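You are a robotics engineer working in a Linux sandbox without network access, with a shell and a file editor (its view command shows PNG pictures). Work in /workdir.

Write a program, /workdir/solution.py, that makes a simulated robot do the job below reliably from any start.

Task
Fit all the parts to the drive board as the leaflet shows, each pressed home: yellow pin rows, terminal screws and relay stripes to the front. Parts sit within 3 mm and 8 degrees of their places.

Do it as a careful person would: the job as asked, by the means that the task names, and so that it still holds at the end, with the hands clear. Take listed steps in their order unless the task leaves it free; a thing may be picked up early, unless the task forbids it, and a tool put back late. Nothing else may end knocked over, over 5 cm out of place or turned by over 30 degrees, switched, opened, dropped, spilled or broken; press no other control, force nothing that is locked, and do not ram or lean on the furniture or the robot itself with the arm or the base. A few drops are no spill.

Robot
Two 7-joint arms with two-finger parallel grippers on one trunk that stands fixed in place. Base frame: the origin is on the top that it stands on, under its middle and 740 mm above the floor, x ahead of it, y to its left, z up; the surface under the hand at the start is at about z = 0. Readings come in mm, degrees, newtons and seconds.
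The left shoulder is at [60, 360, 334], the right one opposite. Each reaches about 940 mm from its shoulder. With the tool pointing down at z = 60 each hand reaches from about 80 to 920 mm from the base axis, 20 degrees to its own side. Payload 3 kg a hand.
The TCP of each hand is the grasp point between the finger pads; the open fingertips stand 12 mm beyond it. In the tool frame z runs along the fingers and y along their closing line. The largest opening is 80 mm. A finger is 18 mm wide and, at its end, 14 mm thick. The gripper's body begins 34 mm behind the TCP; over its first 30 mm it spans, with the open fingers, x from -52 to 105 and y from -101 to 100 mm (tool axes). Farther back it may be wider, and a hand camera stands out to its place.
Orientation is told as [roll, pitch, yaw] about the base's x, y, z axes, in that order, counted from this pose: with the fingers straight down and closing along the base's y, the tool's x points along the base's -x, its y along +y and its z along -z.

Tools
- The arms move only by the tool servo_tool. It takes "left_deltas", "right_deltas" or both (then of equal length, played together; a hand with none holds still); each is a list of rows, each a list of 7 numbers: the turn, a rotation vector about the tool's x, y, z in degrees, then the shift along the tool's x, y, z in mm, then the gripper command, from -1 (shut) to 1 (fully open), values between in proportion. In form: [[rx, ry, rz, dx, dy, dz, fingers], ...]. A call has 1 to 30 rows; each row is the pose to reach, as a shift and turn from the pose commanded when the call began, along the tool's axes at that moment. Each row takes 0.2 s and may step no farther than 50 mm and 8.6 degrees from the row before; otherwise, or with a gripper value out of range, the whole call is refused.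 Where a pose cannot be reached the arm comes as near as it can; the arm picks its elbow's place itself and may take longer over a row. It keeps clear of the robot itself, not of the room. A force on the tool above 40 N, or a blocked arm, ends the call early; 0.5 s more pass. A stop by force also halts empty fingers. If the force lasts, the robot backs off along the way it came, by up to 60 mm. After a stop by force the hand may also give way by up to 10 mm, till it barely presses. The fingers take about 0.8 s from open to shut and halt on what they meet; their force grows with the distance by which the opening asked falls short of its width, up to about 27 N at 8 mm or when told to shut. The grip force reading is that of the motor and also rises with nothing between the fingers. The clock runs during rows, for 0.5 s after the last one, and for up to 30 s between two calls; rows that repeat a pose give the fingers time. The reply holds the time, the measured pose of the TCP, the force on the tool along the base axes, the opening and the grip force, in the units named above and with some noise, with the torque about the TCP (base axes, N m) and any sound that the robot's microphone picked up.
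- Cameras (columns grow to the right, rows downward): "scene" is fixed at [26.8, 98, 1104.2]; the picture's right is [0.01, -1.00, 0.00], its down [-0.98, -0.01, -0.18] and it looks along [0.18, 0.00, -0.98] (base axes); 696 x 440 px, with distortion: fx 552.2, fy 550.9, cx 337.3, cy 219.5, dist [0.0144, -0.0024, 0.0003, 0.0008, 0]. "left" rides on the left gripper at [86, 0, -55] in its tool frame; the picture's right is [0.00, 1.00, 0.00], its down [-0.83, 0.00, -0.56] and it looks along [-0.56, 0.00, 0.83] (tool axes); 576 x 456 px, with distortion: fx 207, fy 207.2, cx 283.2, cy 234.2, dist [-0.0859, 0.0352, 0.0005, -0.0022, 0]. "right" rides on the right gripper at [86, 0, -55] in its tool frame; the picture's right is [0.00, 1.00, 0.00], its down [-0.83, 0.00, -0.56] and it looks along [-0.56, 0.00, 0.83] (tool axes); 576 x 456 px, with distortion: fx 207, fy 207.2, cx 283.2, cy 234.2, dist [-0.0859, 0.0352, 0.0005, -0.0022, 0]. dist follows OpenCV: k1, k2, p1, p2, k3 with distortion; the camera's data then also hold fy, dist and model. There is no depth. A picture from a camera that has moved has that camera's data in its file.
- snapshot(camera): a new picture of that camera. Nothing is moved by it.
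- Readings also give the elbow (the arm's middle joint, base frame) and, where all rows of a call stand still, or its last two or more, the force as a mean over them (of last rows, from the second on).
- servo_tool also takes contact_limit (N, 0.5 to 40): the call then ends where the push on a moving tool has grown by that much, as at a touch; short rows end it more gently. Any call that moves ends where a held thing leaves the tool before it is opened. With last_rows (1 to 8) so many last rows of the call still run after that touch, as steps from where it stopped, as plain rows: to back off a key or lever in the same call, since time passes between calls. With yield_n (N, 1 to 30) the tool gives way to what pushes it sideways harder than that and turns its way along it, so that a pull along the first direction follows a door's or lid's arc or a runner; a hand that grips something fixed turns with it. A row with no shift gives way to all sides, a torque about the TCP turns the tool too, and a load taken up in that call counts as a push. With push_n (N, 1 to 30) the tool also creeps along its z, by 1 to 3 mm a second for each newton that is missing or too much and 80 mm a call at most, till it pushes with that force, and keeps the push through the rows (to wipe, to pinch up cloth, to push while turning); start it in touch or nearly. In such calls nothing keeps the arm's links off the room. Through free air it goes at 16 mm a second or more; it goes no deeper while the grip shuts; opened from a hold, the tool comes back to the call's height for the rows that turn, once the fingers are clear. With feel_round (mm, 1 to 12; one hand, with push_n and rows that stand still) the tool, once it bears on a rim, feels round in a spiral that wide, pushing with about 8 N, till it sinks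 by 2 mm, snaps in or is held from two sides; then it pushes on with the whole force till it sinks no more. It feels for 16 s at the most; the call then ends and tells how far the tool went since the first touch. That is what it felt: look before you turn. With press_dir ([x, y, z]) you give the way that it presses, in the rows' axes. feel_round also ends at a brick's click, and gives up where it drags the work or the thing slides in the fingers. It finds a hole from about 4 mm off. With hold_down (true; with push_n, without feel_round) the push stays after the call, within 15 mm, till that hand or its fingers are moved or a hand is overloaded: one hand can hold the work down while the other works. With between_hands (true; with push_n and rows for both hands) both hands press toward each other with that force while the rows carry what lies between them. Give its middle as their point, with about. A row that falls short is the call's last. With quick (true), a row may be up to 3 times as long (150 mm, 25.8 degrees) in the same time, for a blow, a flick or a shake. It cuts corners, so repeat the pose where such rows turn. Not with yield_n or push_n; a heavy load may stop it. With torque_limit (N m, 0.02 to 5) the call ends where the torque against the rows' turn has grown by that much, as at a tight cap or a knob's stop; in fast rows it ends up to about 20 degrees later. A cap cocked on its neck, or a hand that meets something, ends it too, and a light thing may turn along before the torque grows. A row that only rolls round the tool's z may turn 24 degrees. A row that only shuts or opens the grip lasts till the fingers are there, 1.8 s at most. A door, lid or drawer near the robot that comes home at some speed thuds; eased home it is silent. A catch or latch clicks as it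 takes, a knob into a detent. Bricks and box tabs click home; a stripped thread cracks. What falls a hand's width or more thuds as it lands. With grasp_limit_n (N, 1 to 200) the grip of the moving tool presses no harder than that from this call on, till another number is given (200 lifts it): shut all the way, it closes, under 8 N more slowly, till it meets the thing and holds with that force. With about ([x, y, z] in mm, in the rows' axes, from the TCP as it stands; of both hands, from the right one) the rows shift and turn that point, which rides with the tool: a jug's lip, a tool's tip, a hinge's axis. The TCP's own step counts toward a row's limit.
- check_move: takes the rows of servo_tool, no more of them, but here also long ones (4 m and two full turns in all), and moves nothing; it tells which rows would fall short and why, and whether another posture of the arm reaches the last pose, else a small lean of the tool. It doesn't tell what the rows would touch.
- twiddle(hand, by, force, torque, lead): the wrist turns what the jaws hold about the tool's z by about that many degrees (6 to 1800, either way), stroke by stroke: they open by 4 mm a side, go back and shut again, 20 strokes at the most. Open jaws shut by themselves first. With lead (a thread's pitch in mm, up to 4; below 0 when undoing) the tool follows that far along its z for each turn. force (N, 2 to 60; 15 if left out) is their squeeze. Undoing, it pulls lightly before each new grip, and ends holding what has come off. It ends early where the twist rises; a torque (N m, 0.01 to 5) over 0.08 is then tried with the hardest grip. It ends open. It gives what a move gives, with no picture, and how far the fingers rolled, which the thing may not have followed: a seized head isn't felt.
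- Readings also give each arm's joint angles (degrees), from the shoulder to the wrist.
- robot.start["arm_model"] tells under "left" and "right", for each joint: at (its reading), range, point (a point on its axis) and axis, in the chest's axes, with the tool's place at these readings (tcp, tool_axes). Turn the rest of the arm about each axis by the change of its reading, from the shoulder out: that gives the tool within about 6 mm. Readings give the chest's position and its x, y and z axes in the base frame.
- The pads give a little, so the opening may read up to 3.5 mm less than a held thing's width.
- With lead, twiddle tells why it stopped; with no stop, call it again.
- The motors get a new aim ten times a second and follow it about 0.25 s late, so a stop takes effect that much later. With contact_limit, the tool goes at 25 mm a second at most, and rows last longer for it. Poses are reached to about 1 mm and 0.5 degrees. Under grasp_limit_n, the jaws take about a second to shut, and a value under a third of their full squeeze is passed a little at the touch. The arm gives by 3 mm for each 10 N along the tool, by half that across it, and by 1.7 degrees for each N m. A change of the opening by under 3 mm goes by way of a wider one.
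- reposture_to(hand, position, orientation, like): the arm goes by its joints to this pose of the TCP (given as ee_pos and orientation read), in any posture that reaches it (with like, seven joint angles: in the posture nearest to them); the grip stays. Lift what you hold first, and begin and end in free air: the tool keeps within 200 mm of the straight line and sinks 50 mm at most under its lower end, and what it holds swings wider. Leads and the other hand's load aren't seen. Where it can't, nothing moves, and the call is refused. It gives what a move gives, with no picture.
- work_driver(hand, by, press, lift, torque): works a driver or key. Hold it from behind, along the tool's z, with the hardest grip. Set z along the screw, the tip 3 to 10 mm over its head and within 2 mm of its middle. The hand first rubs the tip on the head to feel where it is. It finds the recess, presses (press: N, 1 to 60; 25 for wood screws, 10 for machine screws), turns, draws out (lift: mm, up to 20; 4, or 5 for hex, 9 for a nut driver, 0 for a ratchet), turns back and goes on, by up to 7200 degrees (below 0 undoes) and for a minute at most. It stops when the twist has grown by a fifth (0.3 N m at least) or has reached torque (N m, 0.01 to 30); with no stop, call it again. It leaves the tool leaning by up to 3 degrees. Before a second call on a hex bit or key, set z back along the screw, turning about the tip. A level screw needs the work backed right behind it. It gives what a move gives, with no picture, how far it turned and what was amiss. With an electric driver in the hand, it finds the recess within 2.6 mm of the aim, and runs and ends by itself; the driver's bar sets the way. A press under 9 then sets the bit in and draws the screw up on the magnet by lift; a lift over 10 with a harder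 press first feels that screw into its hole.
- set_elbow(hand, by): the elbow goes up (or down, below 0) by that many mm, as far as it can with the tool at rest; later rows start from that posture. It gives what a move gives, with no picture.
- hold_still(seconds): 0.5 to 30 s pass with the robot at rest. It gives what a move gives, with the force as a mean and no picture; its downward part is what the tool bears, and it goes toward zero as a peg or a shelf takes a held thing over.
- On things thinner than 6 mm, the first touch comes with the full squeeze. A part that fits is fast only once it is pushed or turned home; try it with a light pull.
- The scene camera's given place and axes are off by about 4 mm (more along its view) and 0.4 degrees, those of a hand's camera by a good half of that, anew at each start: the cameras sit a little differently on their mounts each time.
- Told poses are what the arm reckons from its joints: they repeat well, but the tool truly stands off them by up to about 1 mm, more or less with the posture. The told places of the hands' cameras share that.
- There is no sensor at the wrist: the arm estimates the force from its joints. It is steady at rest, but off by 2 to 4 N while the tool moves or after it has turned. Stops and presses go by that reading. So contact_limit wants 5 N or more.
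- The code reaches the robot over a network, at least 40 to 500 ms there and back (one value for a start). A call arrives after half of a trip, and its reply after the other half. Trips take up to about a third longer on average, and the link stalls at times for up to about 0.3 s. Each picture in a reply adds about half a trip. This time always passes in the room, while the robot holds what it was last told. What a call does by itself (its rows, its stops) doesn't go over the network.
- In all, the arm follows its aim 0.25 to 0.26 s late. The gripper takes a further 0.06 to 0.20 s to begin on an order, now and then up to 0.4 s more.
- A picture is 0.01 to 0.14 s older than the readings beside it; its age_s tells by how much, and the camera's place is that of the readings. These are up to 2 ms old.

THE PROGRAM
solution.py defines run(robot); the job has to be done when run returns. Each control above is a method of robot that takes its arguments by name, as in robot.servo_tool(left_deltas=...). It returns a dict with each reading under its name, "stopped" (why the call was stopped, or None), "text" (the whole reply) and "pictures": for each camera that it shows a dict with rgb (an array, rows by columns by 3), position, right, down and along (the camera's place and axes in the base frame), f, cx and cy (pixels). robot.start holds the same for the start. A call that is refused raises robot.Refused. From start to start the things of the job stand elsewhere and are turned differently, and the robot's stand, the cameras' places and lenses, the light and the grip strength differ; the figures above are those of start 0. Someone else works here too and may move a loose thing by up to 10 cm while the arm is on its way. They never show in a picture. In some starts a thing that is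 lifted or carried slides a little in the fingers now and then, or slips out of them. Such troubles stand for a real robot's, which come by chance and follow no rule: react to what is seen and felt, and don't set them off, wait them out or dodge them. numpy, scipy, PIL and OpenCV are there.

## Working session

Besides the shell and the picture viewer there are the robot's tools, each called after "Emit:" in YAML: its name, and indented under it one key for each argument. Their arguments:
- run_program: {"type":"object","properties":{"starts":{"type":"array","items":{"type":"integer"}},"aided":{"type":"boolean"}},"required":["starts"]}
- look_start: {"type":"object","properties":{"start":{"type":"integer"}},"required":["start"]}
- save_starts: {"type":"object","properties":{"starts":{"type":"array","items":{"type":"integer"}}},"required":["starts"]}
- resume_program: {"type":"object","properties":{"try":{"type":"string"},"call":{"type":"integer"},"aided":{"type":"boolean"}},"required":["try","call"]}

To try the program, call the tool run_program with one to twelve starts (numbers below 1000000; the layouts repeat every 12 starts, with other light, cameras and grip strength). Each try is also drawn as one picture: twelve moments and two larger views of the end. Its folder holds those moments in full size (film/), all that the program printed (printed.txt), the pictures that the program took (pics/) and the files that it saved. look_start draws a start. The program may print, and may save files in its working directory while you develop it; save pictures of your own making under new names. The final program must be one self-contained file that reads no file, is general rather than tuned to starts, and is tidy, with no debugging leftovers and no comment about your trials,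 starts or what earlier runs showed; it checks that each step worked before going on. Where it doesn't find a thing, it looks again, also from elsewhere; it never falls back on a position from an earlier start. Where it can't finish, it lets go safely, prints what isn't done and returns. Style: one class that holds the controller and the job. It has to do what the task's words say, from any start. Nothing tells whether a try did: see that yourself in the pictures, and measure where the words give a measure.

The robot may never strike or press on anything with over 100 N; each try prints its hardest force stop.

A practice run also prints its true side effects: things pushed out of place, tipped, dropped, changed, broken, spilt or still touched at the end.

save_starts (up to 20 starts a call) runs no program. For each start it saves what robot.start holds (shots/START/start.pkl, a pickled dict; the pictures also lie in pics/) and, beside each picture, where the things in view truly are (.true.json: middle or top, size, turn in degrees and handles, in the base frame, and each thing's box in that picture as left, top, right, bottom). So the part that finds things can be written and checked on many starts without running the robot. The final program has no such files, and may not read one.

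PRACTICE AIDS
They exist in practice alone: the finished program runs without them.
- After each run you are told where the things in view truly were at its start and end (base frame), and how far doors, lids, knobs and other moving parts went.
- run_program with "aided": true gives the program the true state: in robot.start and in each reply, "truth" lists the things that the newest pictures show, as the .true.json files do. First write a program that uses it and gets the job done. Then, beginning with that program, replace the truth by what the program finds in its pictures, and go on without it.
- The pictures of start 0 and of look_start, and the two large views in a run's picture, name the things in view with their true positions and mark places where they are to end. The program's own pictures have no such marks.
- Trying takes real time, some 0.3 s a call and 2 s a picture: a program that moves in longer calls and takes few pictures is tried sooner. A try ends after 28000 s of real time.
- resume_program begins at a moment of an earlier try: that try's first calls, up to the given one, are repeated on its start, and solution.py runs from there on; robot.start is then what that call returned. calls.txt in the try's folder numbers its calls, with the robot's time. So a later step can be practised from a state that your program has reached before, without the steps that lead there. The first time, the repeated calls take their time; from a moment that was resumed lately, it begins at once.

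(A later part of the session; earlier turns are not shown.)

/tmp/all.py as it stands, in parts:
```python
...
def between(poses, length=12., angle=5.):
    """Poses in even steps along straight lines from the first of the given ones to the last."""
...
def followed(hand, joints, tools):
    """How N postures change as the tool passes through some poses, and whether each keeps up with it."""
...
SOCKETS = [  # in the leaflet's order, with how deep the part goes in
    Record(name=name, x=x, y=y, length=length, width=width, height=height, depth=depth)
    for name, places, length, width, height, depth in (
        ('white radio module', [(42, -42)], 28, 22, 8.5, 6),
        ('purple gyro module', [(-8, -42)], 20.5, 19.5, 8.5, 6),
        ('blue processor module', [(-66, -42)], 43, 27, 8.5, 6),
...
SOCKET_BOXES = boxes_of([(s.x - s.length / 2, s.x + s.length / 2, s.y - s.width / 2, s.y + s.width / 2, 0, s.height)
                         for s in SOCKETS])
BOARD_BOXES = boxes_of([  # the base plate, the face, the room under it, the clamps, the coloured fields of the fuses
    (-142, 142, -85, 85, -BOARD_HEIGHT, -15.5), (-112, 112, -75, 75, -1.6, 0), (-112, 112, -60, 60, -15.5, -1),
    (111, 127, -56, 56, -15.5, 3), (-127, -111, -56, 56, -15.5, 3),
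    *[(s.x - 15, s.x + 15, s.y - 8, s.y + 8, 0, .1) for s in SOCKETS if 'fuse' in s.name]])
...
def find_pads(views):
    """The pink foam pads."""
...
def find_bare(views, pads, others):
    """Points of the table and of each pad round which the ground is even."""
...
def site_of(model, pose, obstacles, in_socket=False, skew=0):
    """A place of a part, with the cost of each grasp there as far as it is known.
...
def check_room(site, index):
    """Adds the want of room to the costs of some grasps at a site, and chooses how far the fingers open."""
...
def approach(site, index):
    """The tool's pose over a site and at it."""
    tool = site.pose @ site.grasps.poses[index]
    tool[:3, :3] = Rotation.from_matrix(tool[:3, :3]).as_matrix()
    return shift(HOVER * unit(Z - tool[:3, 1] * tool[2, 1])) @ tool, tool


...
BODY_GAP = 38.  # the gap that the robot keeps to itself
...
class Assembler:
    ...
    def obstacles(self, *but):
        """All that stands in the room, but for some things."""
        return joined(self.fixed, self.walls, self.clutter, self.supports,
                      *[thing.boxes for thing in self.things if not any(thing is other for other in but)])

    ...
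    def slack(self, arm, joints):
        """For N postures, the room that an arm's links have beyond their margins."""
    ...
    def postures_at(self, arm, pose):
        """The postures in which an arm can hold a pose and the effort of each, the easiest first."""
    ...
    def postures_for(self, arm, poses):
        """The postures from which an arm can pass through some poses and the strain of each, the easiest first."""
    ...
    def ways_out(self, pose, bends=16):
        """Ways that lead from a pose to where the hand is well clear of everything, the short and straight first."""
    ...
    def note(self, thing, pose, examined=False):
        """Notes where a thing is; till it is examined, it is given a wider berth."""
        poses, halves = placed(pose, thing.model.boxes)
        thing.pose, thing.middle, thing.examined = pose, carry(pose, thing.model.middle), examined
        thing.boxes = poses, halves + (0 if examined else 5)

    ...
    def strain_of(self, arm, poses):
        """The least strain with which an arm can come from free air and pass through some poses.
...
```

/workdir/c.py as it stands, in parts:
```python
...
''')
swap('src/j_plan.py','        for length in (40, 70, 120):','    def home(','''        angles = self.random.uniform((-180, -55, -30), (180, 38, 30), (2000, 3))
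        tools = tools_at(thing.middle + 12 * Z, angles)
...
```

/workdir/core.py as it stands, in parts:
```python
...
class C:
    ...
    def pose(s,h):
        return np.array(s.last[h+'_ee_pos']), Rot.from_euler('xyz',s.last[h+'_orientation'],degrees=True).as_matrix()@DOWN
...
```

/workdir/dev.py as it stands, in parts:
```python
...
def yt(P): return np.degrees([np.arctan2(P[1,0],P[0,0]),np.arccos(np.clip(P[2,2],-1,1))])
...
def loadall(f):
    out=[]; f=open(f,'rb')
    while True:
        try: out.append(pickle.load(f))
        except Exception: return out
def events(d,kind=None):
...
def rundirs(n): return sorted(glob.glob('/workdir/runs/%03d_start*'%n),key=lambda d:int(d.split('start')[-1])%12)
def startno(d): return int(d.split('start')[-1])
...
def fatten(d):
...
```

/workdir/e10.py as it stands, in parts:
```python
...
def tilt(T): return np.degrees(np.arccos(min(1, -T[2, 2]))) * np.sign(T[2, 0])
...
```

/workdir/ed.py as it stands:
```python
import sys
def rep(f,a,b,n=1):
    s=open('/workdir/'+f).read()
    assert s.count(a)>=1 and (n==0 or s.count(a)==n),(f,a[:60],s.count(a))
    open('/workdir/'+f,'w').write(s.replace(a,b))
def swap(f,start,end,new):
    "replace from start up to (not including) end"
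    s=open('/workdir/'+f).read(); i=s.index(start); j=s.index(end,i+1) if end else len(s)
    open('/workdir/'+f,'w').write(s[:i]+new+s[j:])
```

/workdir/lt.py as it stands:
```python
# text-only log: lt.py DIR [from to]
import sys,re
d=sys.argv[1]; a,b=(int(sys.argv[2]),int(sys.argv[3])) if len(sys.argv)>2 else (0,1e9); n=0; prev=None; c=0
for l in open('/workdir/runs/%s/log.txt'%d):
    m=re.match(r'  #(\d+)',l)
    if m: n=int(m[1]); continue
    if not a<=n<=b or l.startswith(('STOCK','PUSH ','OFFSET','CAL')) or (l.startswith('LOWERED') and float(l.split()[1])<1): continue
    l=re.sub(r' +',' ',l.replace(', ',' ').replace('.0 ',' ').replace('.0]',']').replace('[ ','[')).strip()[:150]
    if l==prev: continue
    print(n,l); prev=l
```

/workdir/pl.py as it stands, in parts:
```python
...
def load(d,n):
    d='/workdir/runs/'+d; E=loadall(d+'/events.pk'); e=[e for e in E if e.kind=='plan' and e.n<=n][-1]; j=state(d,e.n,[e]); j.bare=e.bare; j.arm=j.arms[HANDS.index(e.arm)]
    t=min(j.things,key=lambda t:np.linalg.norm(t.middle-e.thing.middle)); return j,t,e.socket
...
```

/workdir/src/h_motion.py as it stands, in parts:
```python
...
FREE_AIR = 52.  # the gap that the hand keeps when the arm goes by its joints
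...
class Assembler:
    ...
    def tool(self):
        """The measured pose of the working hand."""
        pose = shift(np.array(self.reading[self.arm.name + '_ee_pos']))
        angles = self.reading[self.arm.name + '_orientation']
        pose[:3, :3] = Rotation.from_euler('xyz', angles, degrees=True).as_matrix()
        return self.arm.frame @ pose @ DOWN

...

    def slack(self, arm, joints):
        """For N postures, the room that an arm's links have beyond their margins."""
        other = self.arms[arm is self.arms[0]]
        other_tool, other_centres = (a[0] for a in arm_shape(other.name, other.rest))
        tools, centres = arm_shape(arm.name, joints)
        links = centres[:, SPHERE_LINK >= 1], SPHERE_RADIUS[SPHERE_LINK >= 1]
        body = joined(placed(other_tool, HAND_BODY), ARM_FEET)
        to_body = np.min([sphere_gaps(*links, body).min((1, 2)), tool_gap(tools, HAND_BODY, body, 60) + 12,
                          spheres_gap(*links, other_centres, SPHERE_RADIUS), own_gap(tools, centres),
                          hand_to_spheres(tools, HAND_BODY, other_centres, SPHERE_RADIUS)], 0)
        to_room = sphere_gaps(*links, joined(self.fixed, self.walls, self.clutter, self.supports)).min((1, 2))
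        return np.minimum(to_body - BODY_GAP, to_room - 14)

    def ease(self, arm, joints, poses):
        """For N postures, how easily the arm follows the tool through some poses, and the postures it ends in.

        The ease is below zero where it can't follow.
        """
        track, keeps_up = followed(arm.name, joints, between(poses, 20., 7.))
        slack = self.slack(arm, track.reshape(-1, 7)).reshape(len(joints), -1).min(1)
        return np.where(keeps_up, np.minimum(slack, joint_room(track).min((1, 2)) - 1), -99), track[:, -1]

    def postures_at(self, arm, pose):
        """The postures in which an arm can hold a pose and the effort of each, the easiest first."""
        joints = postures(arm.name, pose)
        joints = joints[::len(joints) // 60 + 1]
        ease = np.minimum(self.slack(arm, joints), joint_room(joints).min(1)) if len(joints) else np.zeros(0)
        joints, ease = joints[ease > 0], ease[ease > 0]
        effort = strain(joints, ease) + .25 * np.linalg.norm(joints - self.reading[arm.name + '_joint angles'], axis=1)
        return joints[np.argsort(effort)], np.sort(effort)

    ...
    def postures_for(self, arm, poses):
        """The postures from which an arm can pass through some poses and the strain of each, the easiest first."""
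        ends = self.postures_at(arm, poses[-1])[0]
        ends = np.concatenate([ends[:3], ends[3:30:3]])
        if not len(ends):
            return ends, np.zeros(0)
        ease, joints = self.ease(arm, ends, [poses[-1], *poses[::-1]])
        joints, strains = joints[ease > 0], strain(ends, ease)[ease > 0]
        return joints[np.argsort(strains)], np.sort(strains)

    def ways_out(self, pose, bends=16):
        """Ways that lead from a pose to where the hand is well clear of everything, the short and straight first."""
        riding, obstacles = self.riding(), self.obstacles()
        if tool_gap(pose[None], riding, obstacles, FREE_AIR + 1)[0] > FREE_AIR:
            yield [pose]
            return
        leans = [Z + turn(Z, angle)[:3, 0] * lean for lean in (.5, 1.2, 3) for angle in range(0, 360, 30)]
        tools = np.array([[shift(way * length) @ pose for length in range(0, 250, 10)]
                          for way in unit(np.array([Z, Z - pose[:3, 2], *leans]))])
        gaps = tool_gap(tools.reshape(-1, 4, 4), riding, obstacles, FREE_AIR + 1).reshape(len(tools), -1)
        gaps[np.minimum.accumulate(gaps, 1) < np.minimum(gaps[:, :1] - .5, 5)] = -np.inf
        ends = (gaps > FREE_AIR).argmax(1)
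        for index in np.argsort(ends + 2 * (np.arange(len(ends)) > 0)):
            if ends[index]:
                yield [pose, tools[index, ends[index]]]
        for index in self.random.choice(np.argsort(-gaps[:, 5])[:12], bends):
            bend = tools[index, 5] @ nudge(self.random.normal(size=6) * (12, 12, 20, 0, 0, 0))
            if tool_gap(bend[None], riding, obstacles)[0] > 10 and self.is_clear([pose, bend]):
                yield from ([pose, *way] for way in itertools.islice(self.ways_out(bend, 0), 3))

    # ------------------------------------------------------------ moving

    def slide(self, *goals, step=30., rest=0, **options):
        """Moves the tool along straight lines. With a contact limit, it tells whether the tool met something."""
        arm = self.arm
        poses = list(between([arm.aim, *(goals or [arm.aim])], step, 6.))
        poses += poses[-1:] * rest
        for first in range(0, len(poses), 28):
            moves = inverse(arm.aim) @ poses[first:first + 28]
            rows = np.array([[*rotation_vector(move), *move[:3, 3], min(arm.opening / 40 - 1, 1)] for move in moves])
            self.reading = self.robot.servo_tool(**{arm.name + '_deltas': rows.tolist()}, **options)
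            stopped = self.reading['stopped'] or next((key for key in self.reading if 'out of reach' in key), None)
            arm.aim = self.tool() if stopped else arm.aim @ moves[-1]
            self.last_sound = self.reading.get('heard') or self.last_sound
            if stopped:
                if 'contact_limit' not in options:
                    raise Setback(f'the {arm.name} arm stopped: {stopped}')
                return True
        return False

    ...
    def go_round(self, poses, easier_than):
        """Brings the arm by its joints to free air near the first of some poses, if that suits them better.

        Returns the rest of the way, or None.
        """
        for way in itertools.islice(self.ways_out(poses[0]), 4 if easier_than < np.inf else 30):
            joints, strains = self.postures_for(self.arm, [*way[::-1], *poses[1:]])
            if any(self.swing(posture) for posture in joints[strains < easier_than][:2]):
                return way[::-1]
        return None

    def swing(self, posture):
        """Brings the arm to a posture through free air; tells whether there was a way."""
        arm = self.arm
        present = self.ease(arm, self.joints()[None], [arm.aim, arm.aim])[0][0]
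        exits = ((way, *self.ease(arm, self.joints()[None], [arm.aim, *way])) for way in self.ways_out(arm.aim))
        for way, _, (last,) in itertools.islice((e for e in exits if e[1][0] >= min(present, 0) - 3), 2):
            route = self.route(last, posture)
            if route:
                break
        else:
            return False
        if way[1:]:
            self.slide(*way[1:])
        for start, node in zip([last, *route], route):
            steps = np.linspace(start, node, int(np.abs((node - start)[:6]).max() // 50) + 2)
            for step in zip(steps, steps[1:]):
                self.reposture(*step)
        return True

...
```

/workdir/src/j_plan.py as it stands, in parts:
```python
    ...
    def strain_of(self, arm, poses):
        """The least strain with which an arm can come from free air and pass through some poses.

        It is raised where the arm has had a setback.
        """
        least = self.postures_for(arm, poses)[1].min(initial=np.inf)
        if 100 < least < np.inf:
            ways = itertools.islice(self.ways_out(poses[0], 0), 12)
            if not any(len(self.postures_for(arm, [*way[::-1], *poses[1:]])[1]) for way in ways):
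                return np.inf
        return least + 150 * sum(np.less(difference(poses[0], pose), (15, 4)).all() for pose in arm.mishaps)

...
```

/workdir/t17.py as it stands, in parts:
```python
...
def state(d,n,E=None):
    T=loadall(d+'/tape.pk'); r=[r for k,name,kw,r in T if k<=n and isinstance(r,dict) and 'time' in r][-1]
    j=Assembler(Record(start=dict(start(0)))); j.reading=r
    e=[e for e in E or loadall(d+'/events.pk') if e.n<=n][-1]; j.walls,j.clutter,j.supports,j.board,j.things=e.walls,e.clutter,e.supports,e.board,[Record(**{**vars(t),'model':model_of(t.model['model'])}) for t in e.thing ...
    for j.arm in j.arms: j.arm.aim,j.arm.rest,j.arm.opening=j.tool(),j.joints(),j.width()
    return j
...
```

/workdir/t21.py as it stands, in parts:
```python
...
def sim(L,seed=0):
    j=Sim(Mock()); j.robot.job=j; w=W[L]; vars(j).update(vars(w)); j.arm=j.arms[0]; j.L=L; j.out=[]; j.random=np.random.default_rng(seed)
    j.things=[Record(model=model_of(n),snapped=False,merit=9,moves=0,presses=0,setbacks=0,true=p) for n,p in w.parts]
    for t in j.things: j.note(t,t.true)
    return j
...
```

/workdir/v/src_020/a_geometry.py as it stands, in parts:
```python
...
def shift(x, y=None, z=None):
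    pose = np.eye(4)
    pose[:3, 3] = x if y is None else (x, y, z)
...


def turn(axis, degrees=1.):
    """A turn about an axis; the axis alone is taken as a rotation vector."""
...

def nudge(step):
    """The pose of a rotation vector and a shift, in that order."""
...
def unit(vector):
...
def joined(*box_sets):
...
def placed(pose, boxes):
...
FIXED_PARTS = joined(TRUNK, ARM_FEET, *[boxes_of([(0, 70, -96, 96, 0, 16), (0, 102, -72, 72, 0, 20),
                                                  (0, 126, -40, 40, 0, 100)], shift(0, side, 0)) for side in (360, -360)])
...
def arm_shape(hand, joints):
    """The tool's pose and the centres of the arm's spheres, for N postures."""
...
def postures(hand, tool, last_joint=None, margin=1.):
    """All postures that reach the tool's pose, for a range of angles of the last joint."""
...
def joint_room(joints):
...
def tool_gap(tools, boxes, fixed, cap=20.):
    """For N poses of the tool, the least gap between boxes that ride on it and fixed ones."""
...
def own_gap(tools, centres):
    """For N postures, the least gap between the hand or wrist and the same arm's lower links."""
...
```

View /workdir/v/a.png

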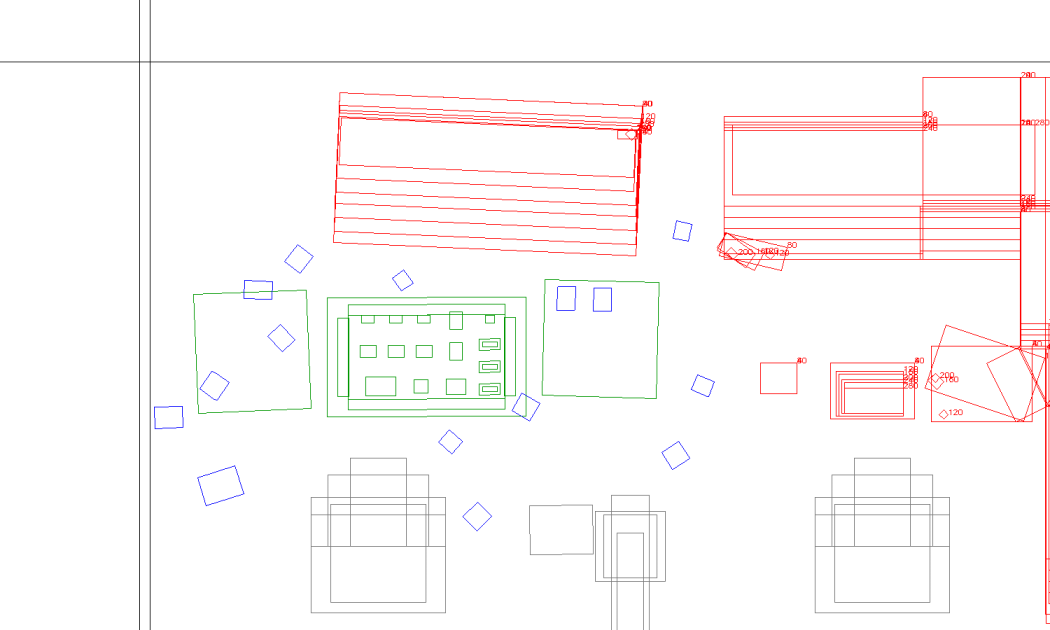

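```bash
cd /workdir && cp worlds.pkl v/worlds_old.pkl && cat > b.py <<'E'
from dev import *
from t17 import state
W=pickle.load(open('v/worlds_old.pkl','rb'))
for r in (18,19,20):
  for d in rundirs(r):
    e=fatten(d)(loadall(d+'/events.pk')[0]); j=state(d,e.n); L=startno(d)%12; w=W[L]
    w.pads=find_pads(e.views); w.walls,w.clutter,w.board=j.walls,j.clutter,j.board
    w.supports=joined(w.pads, placed(w.board, joined(BOARD_BOXES, SOCKET_BOXES)))
    w.bare=find_bare(e.views,w.pads,joined(FIXED_PARTS,tuple(a[1:] for a in j.walls),w.supports,j.clutter))
    w.bare[0]=next(e for e in loadall(d+'/events.pk') if e.kind=='plan').bare[0] if r>18 else w.bare[0]
pickle.dump(W,open('worlds.pkl','wb'))
E
python3 b.py; cat > a.py <<'E'
from t21 import *
j=sim(7,3); s=SOCKETS[2]; t=next(t for t in j.things if t.model.name==s.name); print(t.middle,yt(t.pose)); j.note(t,t.true,True); j.things=[t]
t0=time.time()
S=site_of(t.model,t.pose,j.obstacles(t)); g=S.grasps; idx=np.flatnonzero(np.isfinite(S.costs)); idx=idx[(S.costs+g.weakness)[idx]<4][::3]
for k in range(0,len(idx),500): check_room(S,idx[k:k+500])
ok=idx[np.isfinite(S.costs[idx])]; ok=ok[np.argsort((S.costs+g.weakness)[ok])]; ok=ok[np.sort(np.unique(g.way[ok],return_index=True)[1])]
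for i in sorted(ok):
    P=approach(S,i); a=j.arms[0]; q=postures('left',P[1]); o=''
    if len(q):
        e=np.minimum(j.slack(a,q),joint_room(q).min(1)); k=e.argmax(); tl,c=arm_shape(a.name,q[k]); o=(q[k].round().astype(int),e[k].round(),'own',own_gap(tl,c)[0].round(),'jr',joint_room(q[k]).min().round())
        if e[k]>-10: print('xyz'[np.abs(g.poses[i][:3,1]).argmax()],round(tilt(P[1])),P[1][:2,0].round(1),S.costs[i],*o,j.strain_of(a,P))
print(time.time()-t0)
E
timeout 560 python3 a.py; sed -n 165,212p src/a_geometry.py;  sed -n 220,338p src/a_geometry.py
```

```text
[ 84.  582.    6.5] [104.   0.]
x -20 [0.9 0.2] 2.709 [ 45  81 -59 169  99  69  75] 5.0 own 53.0 jr 5.0 inf
x 20 [-0.9 -0.2] 2.5 [  46   82  -58  169  100   70 -105] 5.0 own 52.0 jr 5.0 inf
x -15 [0.9 0.2] 1.784 [ 23  50 -57 169  94  37  66] 5.0 own 53.0 jr 5.0 inf
x 15 [-0.9 -0.2] 1.784 [  23   50  -57  169   94   37 -114] 5.0 own 53.0 jr 5.0 inf
x -10 [1.  0.2] 0.945 [-66  21  10 165  96 -10  42] 9.0 own 51.0 jr 9.0 inf
x 10 [-1.  -0.2] 0.945 [ -66   21   10  165   96  -10 -138] 9.0 own 51.0 jr 9.0 inf
x -5 [1.  0.2] 0.427 [ -73   19  -25  162 -116   -3 -147] 11.0 own 49.0 jr 12.0 inf
x 5 [-1.  -0.2] 0.427 [ -73   19  -25  162 -116   -3   33] 11.0 own 49.0 jr 12.0 inf
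x 0 [1.  0.2] 0.127 [-102   18   -1  162 -125    0 -144] 9.0 own 47.0 jr 12.0 inf
x 0 [-1.  -0.2] 0.127 [-123   18   16  165 -115    5   21] 9.0 own 47.0 jr 9.0 inf
x 5 [1.  0.2] 0.06506 [-119   21   13  159 -138    0 -135] 6.0 own 44.0 jr 15.0 212.23650289808725
x -5 [-1.  -0.2] 0.06506 [-118   21   12  159 -140   -1   48] 6.0 own 44.0 jr 15.0 inf
x 10 [1.  0.2] 0.0675 [-135   25   24  159 -144    0 -135] 4.0 own 42.0 jr 15.0 inf
x -10 [-1.  -0.2] 0.0675 [-145   26   29  162 -131    3   27] 4.0 own 42.0 jr 12.0 inf
x 15 [0.9 0.2] 0.126 [ 10  45 -67 173 116  55  27] 0.0 own 39.0 jr 1.0 inf
x -15 [-0.9 -0.2] 0.126 [  32  -29 -150  158 -145    0   39] 0.0 own 39.0 jr 14.0 inf
x 20 [0.9 0.2] 0.3147 [  22  -34 -147  158 -144   -1 -150] -6.0 own 37.0 jr 16.0 inf
x -20 [-0.9 -0.2] 0.2776 [  23  -34 -147  158 -146   -1   33] -2.0 own 38.0 jr 16.0 inf
x 25 [0.9 0.2] 0.4163 [   3  -58 -111  173   66  -31   15] -7.0 own 36.0 jr 1.0 inf
y -20 [ 0.2 -0.9] 0.2537 [ -84   12   -1  167 -161   20 -180] -6.0 own 32.0 jr 3.0 inf
y 20 [-0.2  0.9] 0.333 [ -98   13   11  168 -158   21   -6] 6.0 own 44.0 jr 6.0 inf
y -15 [ 0.2 -0.9] 0.139 [  61  -15 -156  166 -151   17 -201] -4.0 own 34.0 jr 8.0 inf
y 15 [-0.2  0.9] 0.2208 [-108   15   16  165 -154   15  -15] 9.0 own 52.0 jr 9.0 inf
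y -10 [ 0.2 -1. ] 0.07355 [-110   16   15  163 -149   10 -204] 2.0 own 40.0 jr 5.0 inf
y 10 [-0.2  1. ] 0.05032 [-103   16    9  162 -152    9  -18] 12.0 own 73.0 jr 12.0 inf
y -5 [ 0.2 -1. ] 0.06726 [-154   24   43  167 -123   18  114] 3.0 own 41.0 jr 5.0 inf
y 5 [-0.2  1. ] 0.0667 [-112   18   12  162 -138    6  -39] 12.0 own 82.0 jr 12.0 inf
y 0 [ 0.2 -1. ] 0.09033 [-132   20   24  165 -113    9  108] 9.0 own 55.0 jr 9.0 inf
y 0 [-0.2  1. ] 0.1338 [-104   19    2  161 -125    1  -54] 12.0 own 91.0 jr 13.0 inf
y 5 [ 0.2 -1. ] 0.12024 [ 107  -22  150  163 -103  -11  105] 5.0 own 47.0 jr 11.0 inf
y -5 [-0.2  1. ] 0.347 [ -82   20  -22  164 -104   -8  -75] 10.0 own 48.0 jr 10.0 inf
y 10 [ 0.2 -1. ] 0.06155 [ 28  77 -67 169 104  81 -36] 5.0 own 67.0 jr 5.0 inf
y -10 [-0.2  1. ] 0.6074 [ -72   13    4  173   63    6 -207] 1.0 own 93.0 jr 1.0 inf
y -15 [-0.2  0.9] 0.7935 [ -44   13  -25  171   59   17 -204] 3.0 own 90.0 jr 3.0 inf
8.246410608291626
        gap = np.maximum(gap, np.where(length > 1e-2, across / length, -np.inf).max(1, initial=-np.inf))
    np.minimum.at(gaps, n, gap)
    return gaps


def sphere_gaps(centres, radii, fixed):
    """The gap of every sphere to every fixed box, along a new last axis."""
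    poses, halves = fixed
    squares = 0.
    for i in range(3):
        axis = poses[:, :3, i]
        beyond = np.abs(centres @ axis.T - dot(axis, poses[:, :3, 3])) - halves[:, i]
        squares = squares + np.maximum(beyond, 0) ** 2
    return np.sqrt(squares) - np.asarray(radii)[..., None]


# ---------------------------------------------------------------- the robot's shape

HANDS = ('left', 'right')
DOWN = np.diag([-1., 1., -1., 1.])
MIRROR = {'left': np.diag([1., -1., 1., 1.]), 'right': np.eye(4)}
SHOULDER = np.array([60., -360., 334.])  # of the right arm; the left arm is its mirror image
LINKS = ((0, 0, 0), (0, 0, -90), (0, 316, 90), (82.5, 0, 90), (-82.5, 384, -90), (0, 0, 90), (88, 0, 90))
TOOL_LENGTH = 207.
LINK_STEPS = np.array([shift(a, 0, 0) @ turn(X, twist) @ shift(0, 0, d) for a, d, twist in LINKS])
TOOL_STEP = shift(0, 0, TOOL_LENGTH) @ turn(Z, 180)
JOINT_SIGN = np.array([1., 1., 1., -1., 1., -1., 1.])
JOINT_ZERO = np.array([0., 0., 0., 0., 0., 180., 0.])
JOINT_LOW = np.array([-164., -99., -164., 6., -164., -33., -209.])
JOINT_HIGH = np.array([164., 99., 164., 174., 164., 179., 119.])
ARM_SPHERES = np.array([  # link, centre, radius
    (0, 0, 0, -300, 74), (0, 0, 0, -240, 64), (0, 0, 0, -180, 59), (0, 0, 0, -130, 59), (0, 0, -30, -75, 58),
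    (0, 0, -75, 0, 62), (0, 0, -25, 0, 59),
    (1, 0, 0, 25, 59), (1, 0, 0, 75, 62), (1, 0, -75, 30, 58), (1, 0, -130, 0, 59), (1, 0, -175, 0, 59),
    (2, 0, 0, -100, 59), (2, 0, 0, -60, 57), (2, 42, 28, -30, 57), (2, 82, 64, 0, 61), (2, 82, 20, 0, 59),
    (3, 0, 0, 20, 59), (3, 0, 0, 64, 61), (3, -42, 30, 28, 57), (3, -82, 60, 0, 57), (3, -82, 100, 0, 59),
    (4, 0, 0, -235, 59), (4, 0, 20, -195, 54), (4, 0, 55, -150, 46), (4, 0, 72, -105, 44), (4, 0, 80, -60, 46),
    (4, 0, 80, 0, 56), (4, 0, 45, 0, 52),
    (5, 0, 0, 0, 52), (5, 45, 10, 0, 52), (5, 88, 40, 0, 53), (5, 88, -12, 0, 52), (6, 0, 0, 62, 48)], float)
SPHERE_LINK = ARM_SPHERES[:, 0].astype(int)
SPHERE_RADIUS = ARM_SPHERES[:, 4]
FINGER_END = 12.
CAMERA = np.array([[0, -.827, -.562, 85.7], [1, 0, 0, 0], [0, -.562, .827, -54.6], [0, 0, 0, 1]])
HAND_BODY = joined(
    boxes_of([(-18, 18, -97, 97, -50, -34), (-25, 25, -101, 101, -60, -41), (-32, 32, -104, 104, -100, -56),
              (-52, -20, -16, 16, -75, -43), (-27, 27, -104, 104, -138, -100), (-43, 43, -43, 43, -150, -97)]),
    boxes_of([(-12, 12, -12, 12, -25, 0)], CAMERA),
    boxes_of([(-36, 36, -6, 6, -6, 6)], shift(60, 0, -82) @ turn(Y, -26)))

def link_poses(joints):
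    """The poses of the right arm's seven links and its tool, for N postures."""
    angles = np.radians(np.atleast_2d(joints) * JOINT_SIGN + JOINT_ZERO)
    turns = np.tile(np.eye(4), angles.shape + (1, 1))
    turns[..., 0, 0] = turns[..., 1, 1] = np.cos(angles)
    turns[..., 1, 0], turns[..., 0, 1] = np.sin(angles), -np.sin(angles)
    steps = [*(LINK_STEPS @ turns).swapaxes(0, 1), TOOL_STEP]
    return np.stack(list(itertools.accumulate(steps, np.matmul, initial=shift(SHOULDER)))[1:], 1)


def arm_shape(hand, joints):
    """The tool's pose and the centres of the arm's spheres, for N postures."""
    poses, mirror = link_poses(joints), MIRROR[hand]
    links = poses[:, SPHERE_LINK]
    centres = np.einsum('nsij,sj->nsi', links[..., :3, :3], ARM_SPHERES[:, 1:4]) + links[..., :3, 3]
    return mirror @ poses[:, 7] @ mirror, centres * mirror.diagonal()[:3]


def postures(hand, tool, last_joint=None, margin=1.):
    """All postures that reach the tool's pose, for a range of angles of the last joint."""
    tool = MIRROR[hand] @ tool @ MIRROR[hand]
    if last_joint is None:
        last_joint = np.arange(JOINT_LOW[6] + 2, JOINT_HIGH[6], 3.)
    t7 = np.radians(last_joint)
    x6 = np.sin(t7)[:, None] * tool[:3, 1] - np.cos(t7)[:, None] * tool[:3, 0]
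    y6 = -tool[:3, 2]
    reach = SHOULDER - (tool[:3, 3] + TOOL_LENGTH * y6 - LINKS[6][0] * x6)
    upper, lower, crank = LINKS[2][1], LINKS[4][1], LINKS[3][0]
    l1, l2 = np.hypot(upper, crank), np.hypot(lower, crank)
    found = []
    with np.errstate(invalid='ignore'):
        t4 = (np.arctan2(upper, crank) + np.arctan2(lower, crank) - 2 * np.pi
              + np.arccos((l1 * l1 + l2 * l2 - dot(reach, reach)) / (2 * l1 * l2)))
        c4, s4 = np.cos(t4)[:, None], np.sin(t4)[:, None]
        across, along = crank - crank * c4 - upper * s4, crank * s4 - upper * c4 - lower
        a, b = dot(reach, x6), reach @ y6
        for wrist in (1, -1):
            t6 = np.arctan2(a, b) + wrist * np.arccos(along[:, 0] / np.hypot(a, b))
            c6, s6 = np.cos(t6)[:, None], np.sin(t6)[:, None]
            z5, x5 = s6 * x6 + c6 * y6, c6 * x6 - s6 * y6
            x4 = unit((reach - along * z5) / across)
            t5 = np.arctan2(-dot(x5, np.cross(x4, z5)), dot(x5, x4))
            x3, z3 = c4 * x4 - s4 * z5, s4 * x4 + c4 * z5
            t1, t2 = np.arctan2(z3[:, 1], z3[:, 0]), np.arccos(z3[:, 2])
            z2 = np.stack([-np.sin(t1), np.cos(t1), 0 * t1], 1)
            t3 = np.arctan2(dot(x3, z2), dot(x3, np.cross(z2, z3)))
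            found += [np.stack([t1, t2, t3, t4, t5, t6, t7], 1),
                      np.stack([t1 + np.pi, -t2, t3 + np.pi, t4, t5, t6, t7], 1)]
    joints = (np.degrees(np.concatenate(found)) - JOINT_ZERO) * JOINT_SIGN
    joints = (joints[np.isfinite(joints).all(1)] - JOINT_LOW) % 360 + JOINT_LOW
    return joints[joint_room(joints).min(1) >= margin]


def followed(hand, joints, tools):
    """How N postures change as the tool passes through some poses, and whether each keeps up with it."""
    track, keeps_up = [], np.ones(len(joints), bool)
    for tool in MIRROR[hand] @ tools @ MIRROR[hand]:
        for _ in range(3):
            poses = link_poses(joints)
            axes, at = poses[:, :7, :3, 2] * JOINT_SIGN[:, None], poses[:, 7, :3]
            miss = np.c_[tool[:3, 3] - at[..., 3], 100 * np.cross(at[..., :3], tool[:3, :3], axis=-2).sum(-1)]
            rates = np.concatenate([np.cross(axes, at[:, None, :, 3] - poses[:, :7, :3, 3]), 200 * axes], -1)
            free = rates * np.clip(joint_room(joints) / 6, .01, 1)[..., None]
            step = free @ np.linalg.solve(rates.swapaxes(1, 2) @ free + np.eye(6), miss[..., None])
            joints = np.clip(joints + np.clip(np.degrees(step[..., 0]), -9, 9), JOINT_LOW, JOINT_HIGH)
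        keeps_up &= np.abs(miss).max(1) < 1
        track.append(joints)
    return np.stack(track, 1), keeps_up


def joint_room(joints):
    return np.minimum(joints - JOINT_LOW, JOINT_HIGH - joints)


@functools.cache
def finger_boxes(opening):
    """The boxes of both fingers in the tool's frame."""
    sides = [turn(Z, angle) @ shift(0, opening / 2, 0) for angle in (0, 180)]
    return joined(*[boxes_of([(-9, 9, 0, 14, -8, FINGER_END)], side) for side in sides],
                  *[boxes_of([(-9.5, 9.5, -11, 0, -46, -4)], side @ shift(0, 14, FINGER_END) @ turn(X, 19))
                    for side in sides])


def tool_gap(tools, boxes, fixed, cap=20.):
    """For N poses of the tool, the least gap between boxes that ride on it and fixed ones."""
    return box_gap(tools[:, None] @ boxes[0], boxes[1], fixed, cap)


def hand_boxes(opening):
    return joined(HAND_BODY, finger_boxes(opening))


def hand_to_spheres(tools, boxes, centres, radii):
    """For N poses of the tool, the least gap between boxes that ride on it and spheres."""
    in_tool = (centres - tools[:, None, :3, 3]) @ tools[:, :3, :3]
    return sphere_gaps(in_tool, radii, boxes).min((1, 2))


def spheres_gap(centres, radii, other_centres, other_radii):
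    """For N places of some spheres, the least gap to other spheres."""
    squares = (dot(centres, centres)[..., None] + dot(other_centres, other_centres)[..., None, :]
               - 2 * centres @ other_centres.swapaxes(-1, -2))
    return (np.sqrt(np.abs(squares)) - radii[:, None] - other_radii).min((-1, -2))


def own_gap(tools, centres):
    """For N postures, the least gap between the hand or wrist and the same arm's lower links."""
    number = np.arange(len(SPHERE_LINK)) - np.argmax(SPHERE_LINK == 4)
    lower, wrist = SPHERE_LINK <= 1, number >= 3
    near = lower | ((number >= 0) & (number < 4))
    return np.minimum(spheres_gap(centres[:, lower], SPHERE_RADIUS[lower], centres[:, wrist], SPHERE_RADIUS[wrist] - 5),
                      hand_to_spheres(tools, HAND_BODY, centres[:, near], SPHERE_RADIUS[near]))


def strain(joints, ease):
    """How awkward N postures are, given the room that each has."""
    twist = np.maximum(np.abs(joints[:, [0, 2, 4]]) - (90, 60, 70), 0).sum(1)
    return np.maximum(20 - ease, 0) ** 2 / 3 + np.linalg.norm(joints * (.2, .1, .4, 0, .3, 0, 0), axis=1) + twist
```

```bash
cd /workdir && python3 - <<'E'
s=open('a.py').read()
s=s.replace("if e[k]>-10: print(","if e[k]>4: t1=time.time(); print(").replace("*o,j.strain_of(a,P))","j.postures_for(a,P)[1].min(initial=np.inf).round(),[(n,int(st[0])) for n,way in enumerate(j.ways_out(P[0],0)) for st in [j.postures_for(a,[*way[::-1],P[1]])[1]] if len(st)][:6],len(list(j.ways_out(P[0],0))),round(time.time()-t1,1))")
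open('a.py','w').write(s)
E
python3 a.py
```

```text
[ 84.  582.    6.5] [104.   0.]
x -20 [0.9 0.2] 2.709 188.0 [] 9 0.3
x 20 [-0.9 -0.2] 2.5 188.0 [] 9 0.3
x -15 [0.9 0.2] 1.784 199.0 [] 10 0.3
x 15 [-0.9 -0.2] 1.784 191.0 [] 10 0.3
x -10 [1.  0.2] 0.945 inf [] 10 0.3
x 10 [-1.  -0.2] 0.945 inf [] 10 0.3
x -5 [1.  0.2] 0.427 inf [] 10 0.3
x 5 [-1.  -0.2] 0.427 inf [] 10 0.3
x 0 [1.  0.2] 0.127 inf [] 10 0.3
x 0 [-1.  -0.2] 0.127 inf [] 9 0.3
x 5 [1.  0.2] 0.06506 212.0 [(4, 249)] 10 0.3
x -5 [-1.  -0.2] 0.06506 212.0 [] 9 0.3
y 20 [-0.2  0.9] 0.333 243.0 [] 10 0.2
y 15 [-0.2  0.9] 0.2208 215.0 [] 10 0.3
y 10 [-0.2  1. ] 0.05032 193.0 [] 10 0.2
y 5 [-0.2  1. ] 0.0667 181.0 [] 12 0.3
y 0 [ 0.2 -1. ] 0.09033 205.0 [] 19 0.4
y 0 [-0.2  1. ] 0.1338 inf [] 10 0.2
y 5 [ 0.2 -1. ] 0.12024 inf [] 17 0.3
y -5 [-0.2  1. ] 0.347 inf [] 9 0.2
y 10 [ 0.2 -1. ] 0.06155 332.0 [] 9 0.2
7.451799392700195
```

```bash
cd /workdir && python3 lt.py 020_start115 327 329 | cut -c1-150; python3 - <<'E'
s=open('a.py').read()
s=s[:s.index('for i in sorted(ok)')]+'''
a=j.arms[0]
for i in sorted(ok):
    P=approach(S,i)
    if np.abs(g.poses[i][1,1])>.9 and round(tilt(P[1])) in (5,15) and P[1][1,0]>.9:
      print('tilt',tilt(P[1])); ends=j.postures_at(a,P[1])[0]; print(len(ends))
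      for way in j.ways_out(P[0],0):
        tr,ku=followed('left',ends,between([P[1],P[1],*way],20.,7.)); n=tr.shape[1]; Q=tr.reshape(-1,7); tl,c=arm_shape('left',Q)
        sl=j.slack(a,Q).reshape(-1,n); ow=own_gap(tl,c).reshape(-1,n)-BODY_GAP; jr=joint_room(tr).min(2)-1
        e=np.minimum(sl,jr).min(1); k=e.argmax()
        print(way[-1][:3,3],len(j.postures_at(a,way[-1])[0]),ku[k],'slack',sl[k].min().round(),'own',ow[k].min().round(),'jr',jr[k].min().round(),tr[k,0].round().astype(int),tr[k,-1].round().astype(int))
'''
open('b.py','w').write(s)
E
python3 b.py
```

```text
327 FIT blue processor module e1.4 c1.1 r0.49 a0 rest [84.2 582. 6.2] [104.3 0. ] TRUE [84 582 7] 104 0
327 PLAN left y c19.6 w1.2 width 25.4 G [-0.1 0. 15.9] [5 0 s182]>[5 0 s65] @[312 584 14] t0
329 AGAIN d [0.8 -0.1 0.1] r [0. 0. -0.2] e0.9 c0.9 [83.9 582.8 6.2] [104.6 0. ] TRUE [84 582 7] 104 0
[ 84.  582.    6.5] [104.   0.]
tilt 15.000000120055821
10
[ 70.44 559.32  99.62] 0 False slack -29.0 own -29.0 jr -1.0 [ -84   14   -3  164 -162   13    0] [-114  -12   13  174 -143   -3  -33]
[ 43.94 559.51  84.36] 0 True slack -6.0 own -6.0 jr -0.0 [ -84   14   -3  164 -162   13    0] [ -92   -7  -16  173 -152    2  -33]
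[123.78 559.51  84.36] 0 False slack -16.0 own -16.0 jr -1.0 [ -88   14    1  164 -160   13   -3] [-102   -9   15  174 -126    3  -38]
[ 97.28 559.32  99.62] 0 False slack -40.0 own -40.0 jr -1.0 [ -84   14   -3  164 -162   13    0] [-117  -14   25  174 -137   -4  -30]
[ 83.86 555.72  99.62] 0 False slack -39.0 own -39.0 jr -1.0 [ -84   14   -3  164 -162   13    0] [-115  -13   21  174 -144   -4  -27]
[ 41.26 557.96 144.34] 0 True slack -25.0 own -25.0 jr -1.0 [  67  -15 -161  165 -153   16  -18] [  58   23 -164  172 -155  -16  -25]
[126.46 557.96 144.34] 12 False slack -47.0 own -47.0 jr -1.0 [ -93   14    4  164 -159   14   -6] [-129  -33   46  174 -129  -24  -27]
[198.88 516.15  90.22] 0 False slack -58.0 own -58.0 jr -1.0 [-118   15   23  166 -151   17  -21] [-123  -24   69  174 -115  -12  -13]
[ 89.55 559.76 224.41] 0 False slack -39.0 own -39.0 jr -1.0 [-118   15   23  166 -151   17  -21] [-107  -37   22  166 -164  -33    5]
[156.84 456.15 167.58] 0 False slack -67.0 own -67.0 jr -1.0 [ -84   14   -3  164 -162   13    0] [ -70  -38   37  174 -164  -31   53]
tilt 4.999999985476525
13
[ 83.93 543.85  76.89] 0 False slack -22.0 own -22.0 jr -1.0 [-112   18   12  162 -138    6  -39] [-122  -11   11  174  -88   -5  -97]
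[106.98 542.34  83.29] 0 False slack -16.0 own -16.0 jr -1.0 [-120   18   17  163 -134    8  -45] [-127  -11   23  168  -93   -4  -87]
[ 60.89 542.34  83.29] 0 False slack -11.0 own -11.0 jr -1.0 [-120   18   17  163 -134    8  -45] [-148  -11   35  169 -100  -10  -89]
[ 18.21 544.32  70.18] 8 True slack 3.0 own 7.0 jr 5.0 [-101   18    4  160 -146    4  -27] [ -81    3  -36  168 -150   -6  -42]
[ 83.93 542.01 125.38] 0 False slack -38.0 own -26.0 jr -1.0 [  56  -19 -159  163 -132    9  -48] [ 126   89 -164  174   -3   60 -143]
[ 61.57 543.53 134.33] 0 False slack -40.0 own -27.0 jr -1.0 [  56  -19 -159  163 -132    9  -48] [ 120   91 -164  174   -2   59 -151]
[106.3  543.53 134.33] 0 False slack -34.0 own -26.0 jr -1.0 [  56  -19 -159  163 -132    9  -48] [ 130   94 -164  174    0   63 -139]
[ 17.4  543.85 108.9 ] 0 False slack -26.0 own -26.0 jr -1.0 [  47  -19 -153  165 -129   11  -54] [ 113   89 -164  174   -3   56 -161]
[150.46 543.85 108.9 ] 0 False slack -27.0 own -12.0 jr -1.0 [  0  31 -50 168 121  22 117] [-32  -3 -21 163 163 -17  67]
[198.96 515.85  89.16] 8 False slack -14.0 own -14.0 jr -1.0 [  0  31 -50 168 121  22 117] [-84   4  53 164 147 -15 105]
[ 18.09 544.25 196.94] 0 False slack -30.0 own -30.0 jr -1.0 [-101   18    4  160 -146    4  -27] [  49   25 -160  165 -164  -33  -21]
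[149.78 544.25 196.94] 0 False slack -45.0 own -26.0 jr -1.0 [  56  -19 -159  163 -132    9  -48] [  92   99 -128  174   52   89 -170]
```

```bash
cd /workdir && cp a.py c.py && cat > b.py <<'E'
from ed import *
f='src/a_geometry.py'
rep(f,"miss = np.c_[tool[:3, 3] - at[..., 3], 100 * np.cross(at[..., :3], tool[:3, :3], axis=-2).sum(-1)]","miss = np.c_[tool[..., :3, 3] - at[..., 3], 100 * np.cross(at[..., :3], tool[..., :3, :3], axis=-2).sum(-1)]")
f='src/h_motion.py'
swap(f,'    def ways_out(','    # ------------------------------------------------------------ moving','''    def winding_way(self, arm, pose, joints):
        """A way in small steps from a pose to free air that an arm can follow from one of some postures, or None."""
        riding, obstacles, ways = self.riding(), self.obstacles(), np.tile(pose, (len(joints), 1, 1, 1))
        least_gap = min(tool_gap(pose[None], riding, obstacles)[0] - .5, 8)
        least_ease = min(self.leeway(arm, joints).max(initial=-99) - 1, 0)
        while len(ways) and ways.shape[1] < 20:
            picks = self.random.integers(len(ways), size=150)
            steps = self.random.uniform(-1, 1, (len(picks), 6)) * (3.5, 3.5, 3.5, 10, 10, 10)
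            tools = ways[picks, -1] @ [nudge(step) for step in steps]
            track, keeps_up = followed(arm.name, joints[picks], tools[None])
            gaps, ease = tool_gap(tools, riding, obstacles, FREE_AIR + 1), self.leeway(arm, track[:, 0])
            order = np.argsort(-gaps - 2 * np.minimum(ease, 8))
            kept = order[(keeps_up & (ease > least_ease) & (gaps > least_gap))[order]][:20]
            ways, joints = np.concatenate([ways[picks], tools[:, None]], 1)[kept], track[kept, 0]
            if len(kept) and gaps[kept[0]] > FREE_AIR:
                return list(ways[0])
        return None

    def ways_out(self, arm, pose, joints, winding=3):
        """Ways from a pose to where the hand is well clear of everything: short straight ones, then some that wind."""
        riding, obstacles = self.riding(), self.obstacles()
        if tool_gap(pose[None], riding, obstacles, FREE_AIR + 1)[0] > FREE_AIR:
            yield [pose]
            return
        leans = [Z + turn(Z, angle)[:3, 0] * lean for lean in (.5, 1.2, 3) for angle in range(0, 360, 30)]
        tools = np.array([[shift(way * length) @ pose for length in range(0, 250, 10)]
                          for way in unit(np.array([Z, Z - pose[:3, 2], *leans]))])
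        gaps = tool_gap(tools.reshape(-1, 4, 4), riding, obstacles, FREE_AIR + 1).reshape(len(tools), -1)
        gaps[np.minimum.accumulate(gaps, 1) < np.minimum(gaps[:, :1] - .5, 5)] = -np.inf
        ends = (gaps > FREE_AIR).argmax(1)
        order = np.argsort(ends + 2 * (np.arange(len(ends)) > 0))
        yield from ([pose, tools[index, ends[index]]] for index in order[ends[order] > 0][:10])
        yield from filter(None, (self.winding_way(arm, pose, joints) for _ in range(winding)))

''')
rep(f,'''    def slack(self, arm, joints):
        """For N postures, the room that an arm's links have beyond their margins."""''','''    def leeway(self, arm, joints):
        """For N postures, the least room that an arm's links (in mm) and joints (in degrees) have to spare."""''')
rep(f,'return np.minimum(to_body - BODY_GAP, to_room - 14)','return np.min([to_body - BODY_GAP, to_room - 14, joint_room(joints).min(1) - 1], 0)')
swap(f,'        slack = self.slack(arm, track','    def postures_at','''        ease = self.leeway(arm, track.reshape(-1, 7)).reshape(len(joints), -1).min(1)
        return np.where(keeps_up, ease, -99), track[:, -1]

''')
rep(f,'np.minimum(self.slack(arm, joints), joint_room(joints).min(1)) if','self.leeway(arm, joints) if')
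rep(f,'ends = np.concatenate([ends[:3], ends[3:30:3]])','ends = np.concatenate([ends[:3], ends[3:30:min(len(ends) // 12 + 1, 3)]])')
rep(f,'''        for way in itertools.islice(self.ways_out(poses[0]), 4 if easier_than < np.inf else 30):
''','''        ways = self.ways_out(self.arm, poses[0], self.postures_for(self.arm, poses)[0])
        for way in itertools.islice(ways, 4 if easier_than < np.inf else None):
''')
swap(f,'''        arm = self.arm
        present = self.ease''','''            route = self.route''','''        arm, joints = self.arm, self.joints()[None]
        least_ease = min(self.leeway(arm, joints)[0], 0) - 3
        exits = ((way, *self.ease(arm, joints, [arm.aim, *way])) for way in self.ways_out(arm, arm.aim, joints))
        for way, _, (last,) in itertools.islice((way_out for way_out in exits if way_out[1][0] >= least_ease), 2):
''')
f='src/j_plan.py'
swap(f,'        least = self.postures_for','            if not any(len','''        joints, strains = self.postures_for(arm, poses)
        least = strains.min(initial=np.inf)
        if 100 < least < np.inf:
            ways = self.ways_out(arm, poses[0], joints, winding=1)
''')
E
python3 b.py; grep -n "slack" src/*.py
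```

```text
src/h_motion.py:258:            return np.min([self.slack(self.arm, joints) - 8, tool_gap(tools, riding, obstacles, gap + 1) - gap,
```

```bash
cd /workdir && cat > b.py <<'E'
from ed import *
f='src/h_motion.py'
rep(f,'''    def leeway(self, arm, joints):
        """For N postures, the least room that an arm's links (in mm) and joints (in degrees) have to spare."""''','''    def slack(self, arm, joints):
        """For N postures, the room that an arm's links have beyond their margins."""''')
rep(f,'''return np.min([to_body - BODY_GAP, to_room - 14, joint_room(joints).min(1) - 1], 0)
''','''return np.minimum(to_body - BODY_GAP, to_room - 14)

    def leeway(self, arm, joints):
        """For N postures, the least room that an arm's links (in mm) and joints (in degrees) have to spare."""
        return np.minimum(self.slack(arm, joints), joint_room(joints).min(1) - 1) if len(joints) else np.zeros(0)
''')
rep(f,'ease = self.leeway(arm, joints) if len(joints) else np.zeros(0)','ease = self.leeway(arm, joints)')
s=open('c.py').read()
s=s[:s.index('for i in sorted(ok)')]+'''
for i in sorted(ok):
    P=approach(S,i); a=j.arms[0]; t1=time.time(); q,st=j.postures_for(a,P)
    if len(q): print('xyz'[np.abs(g.poses[i][:3,1]).argmax()],round(tilt(P[1])),P[1][:2,0].round(1),S.costs[i],len(q),st[0].round(),[(n,len(way),int(st.min(initial=999))) for n,way in enumerate(j.ways_out(a,P[0],q)) for st in [j.postures_for(a,[*way[::-1],P[1]])[1]] if len(st) or len(way)>2],round(time.time()-t1,1))
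'''
open('a.py','w').write(s)
E
python3 b.py; sh mk.sh e10.py; python3 a.py
```

```text
[ 84.  582.    6.5] [104.   0.]
x -20 [0.9 0.2] 2.709 2 188.0 [(9, 15, 197), (10, 11, 196), (11, 15, 192)] 1.9
x 20 [-0.9 -0.2] 2.5 2 188.0 [(9, 13, 199), (10, 14, 197), (11, 12, 197)] 1.8
x -15 [0.9 0.2] 1.784 2 199.0 [(10, 17, 200), (11, 14, 999), (12, 14, 999)] 2.2
x 15 [-0.9 -0.2] 1.784 3 191.0 [(10, 17, 338), (11, 15, 999), (12, 12, 193)] 2.1
x 5 [1.  0.2] 0.06506 3 212.0 [(4, 2, 249), (10, 13, 260), (11, 14, 273), (12, 16, 235)] 2.2
x -5 [-1.  -0.2] 0.06506 3 212.0 [(4, 2, 247), (9, 20, 235), (10, 19, 226), (11, 19, 229)] 2.8
x 10 [1.  0.2] 0.0675 8 254.0 [(10, 13, 254), (11, 17, 259), (12, 15, 259)] 2.3
x -10 [-1.  -0.2] 0.0675 8 254.0 [] 2.7
x 15 [0.9 0.2] 0.126 7 311.0 [(9, 15, 323)] 2.5
x -15 [-0.9 -0.2] 0.126 7 311.0 [(9, 18, 311), (10, 18, 311)] 2.6
y 20 [-0.2  0.9] 0.333 3 243.0 [(10, 13, 243), (11, 12, 266), (12, 14, 263)] 1.9
y 15 [-0.2  0.9] 0.2208 6 215.0 [] 2.5
y -10 [ 0.2 -1. ] 0.07355 7 245.0 [(10, 8, 244), (11, 7, 244), (12, 8, 247)] 1.0
y 10 [-0.2  1. ] 0.05032 6 193.0 [(10, 10, 230), (11, 14, 197), (12, 13, 206)] 1.2
y 5 [-0.2  1. ] 0.0667 6 181.0 [(3, 2, 226), (10, 11, 253), (11, 12, 230), (12, 12, 201)] 1.2
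y 0 [ 0.2 -1. ] 0.09033 1 205.0 [(10, 16, 205), (11, 17, 999), (12, 15, 208)] 1.4
y 0 [-0.2  1. ] 0.1338 1 232.0 [(10, 10, 232), (11, 11, 232), (12, 10, 232)] 1.3
y 10 [ 0.2 -1. ] 0.06155 4 203.0 [(9, 7, 219), (10, 12, 206), (11, 9, 217)] 1.5
```

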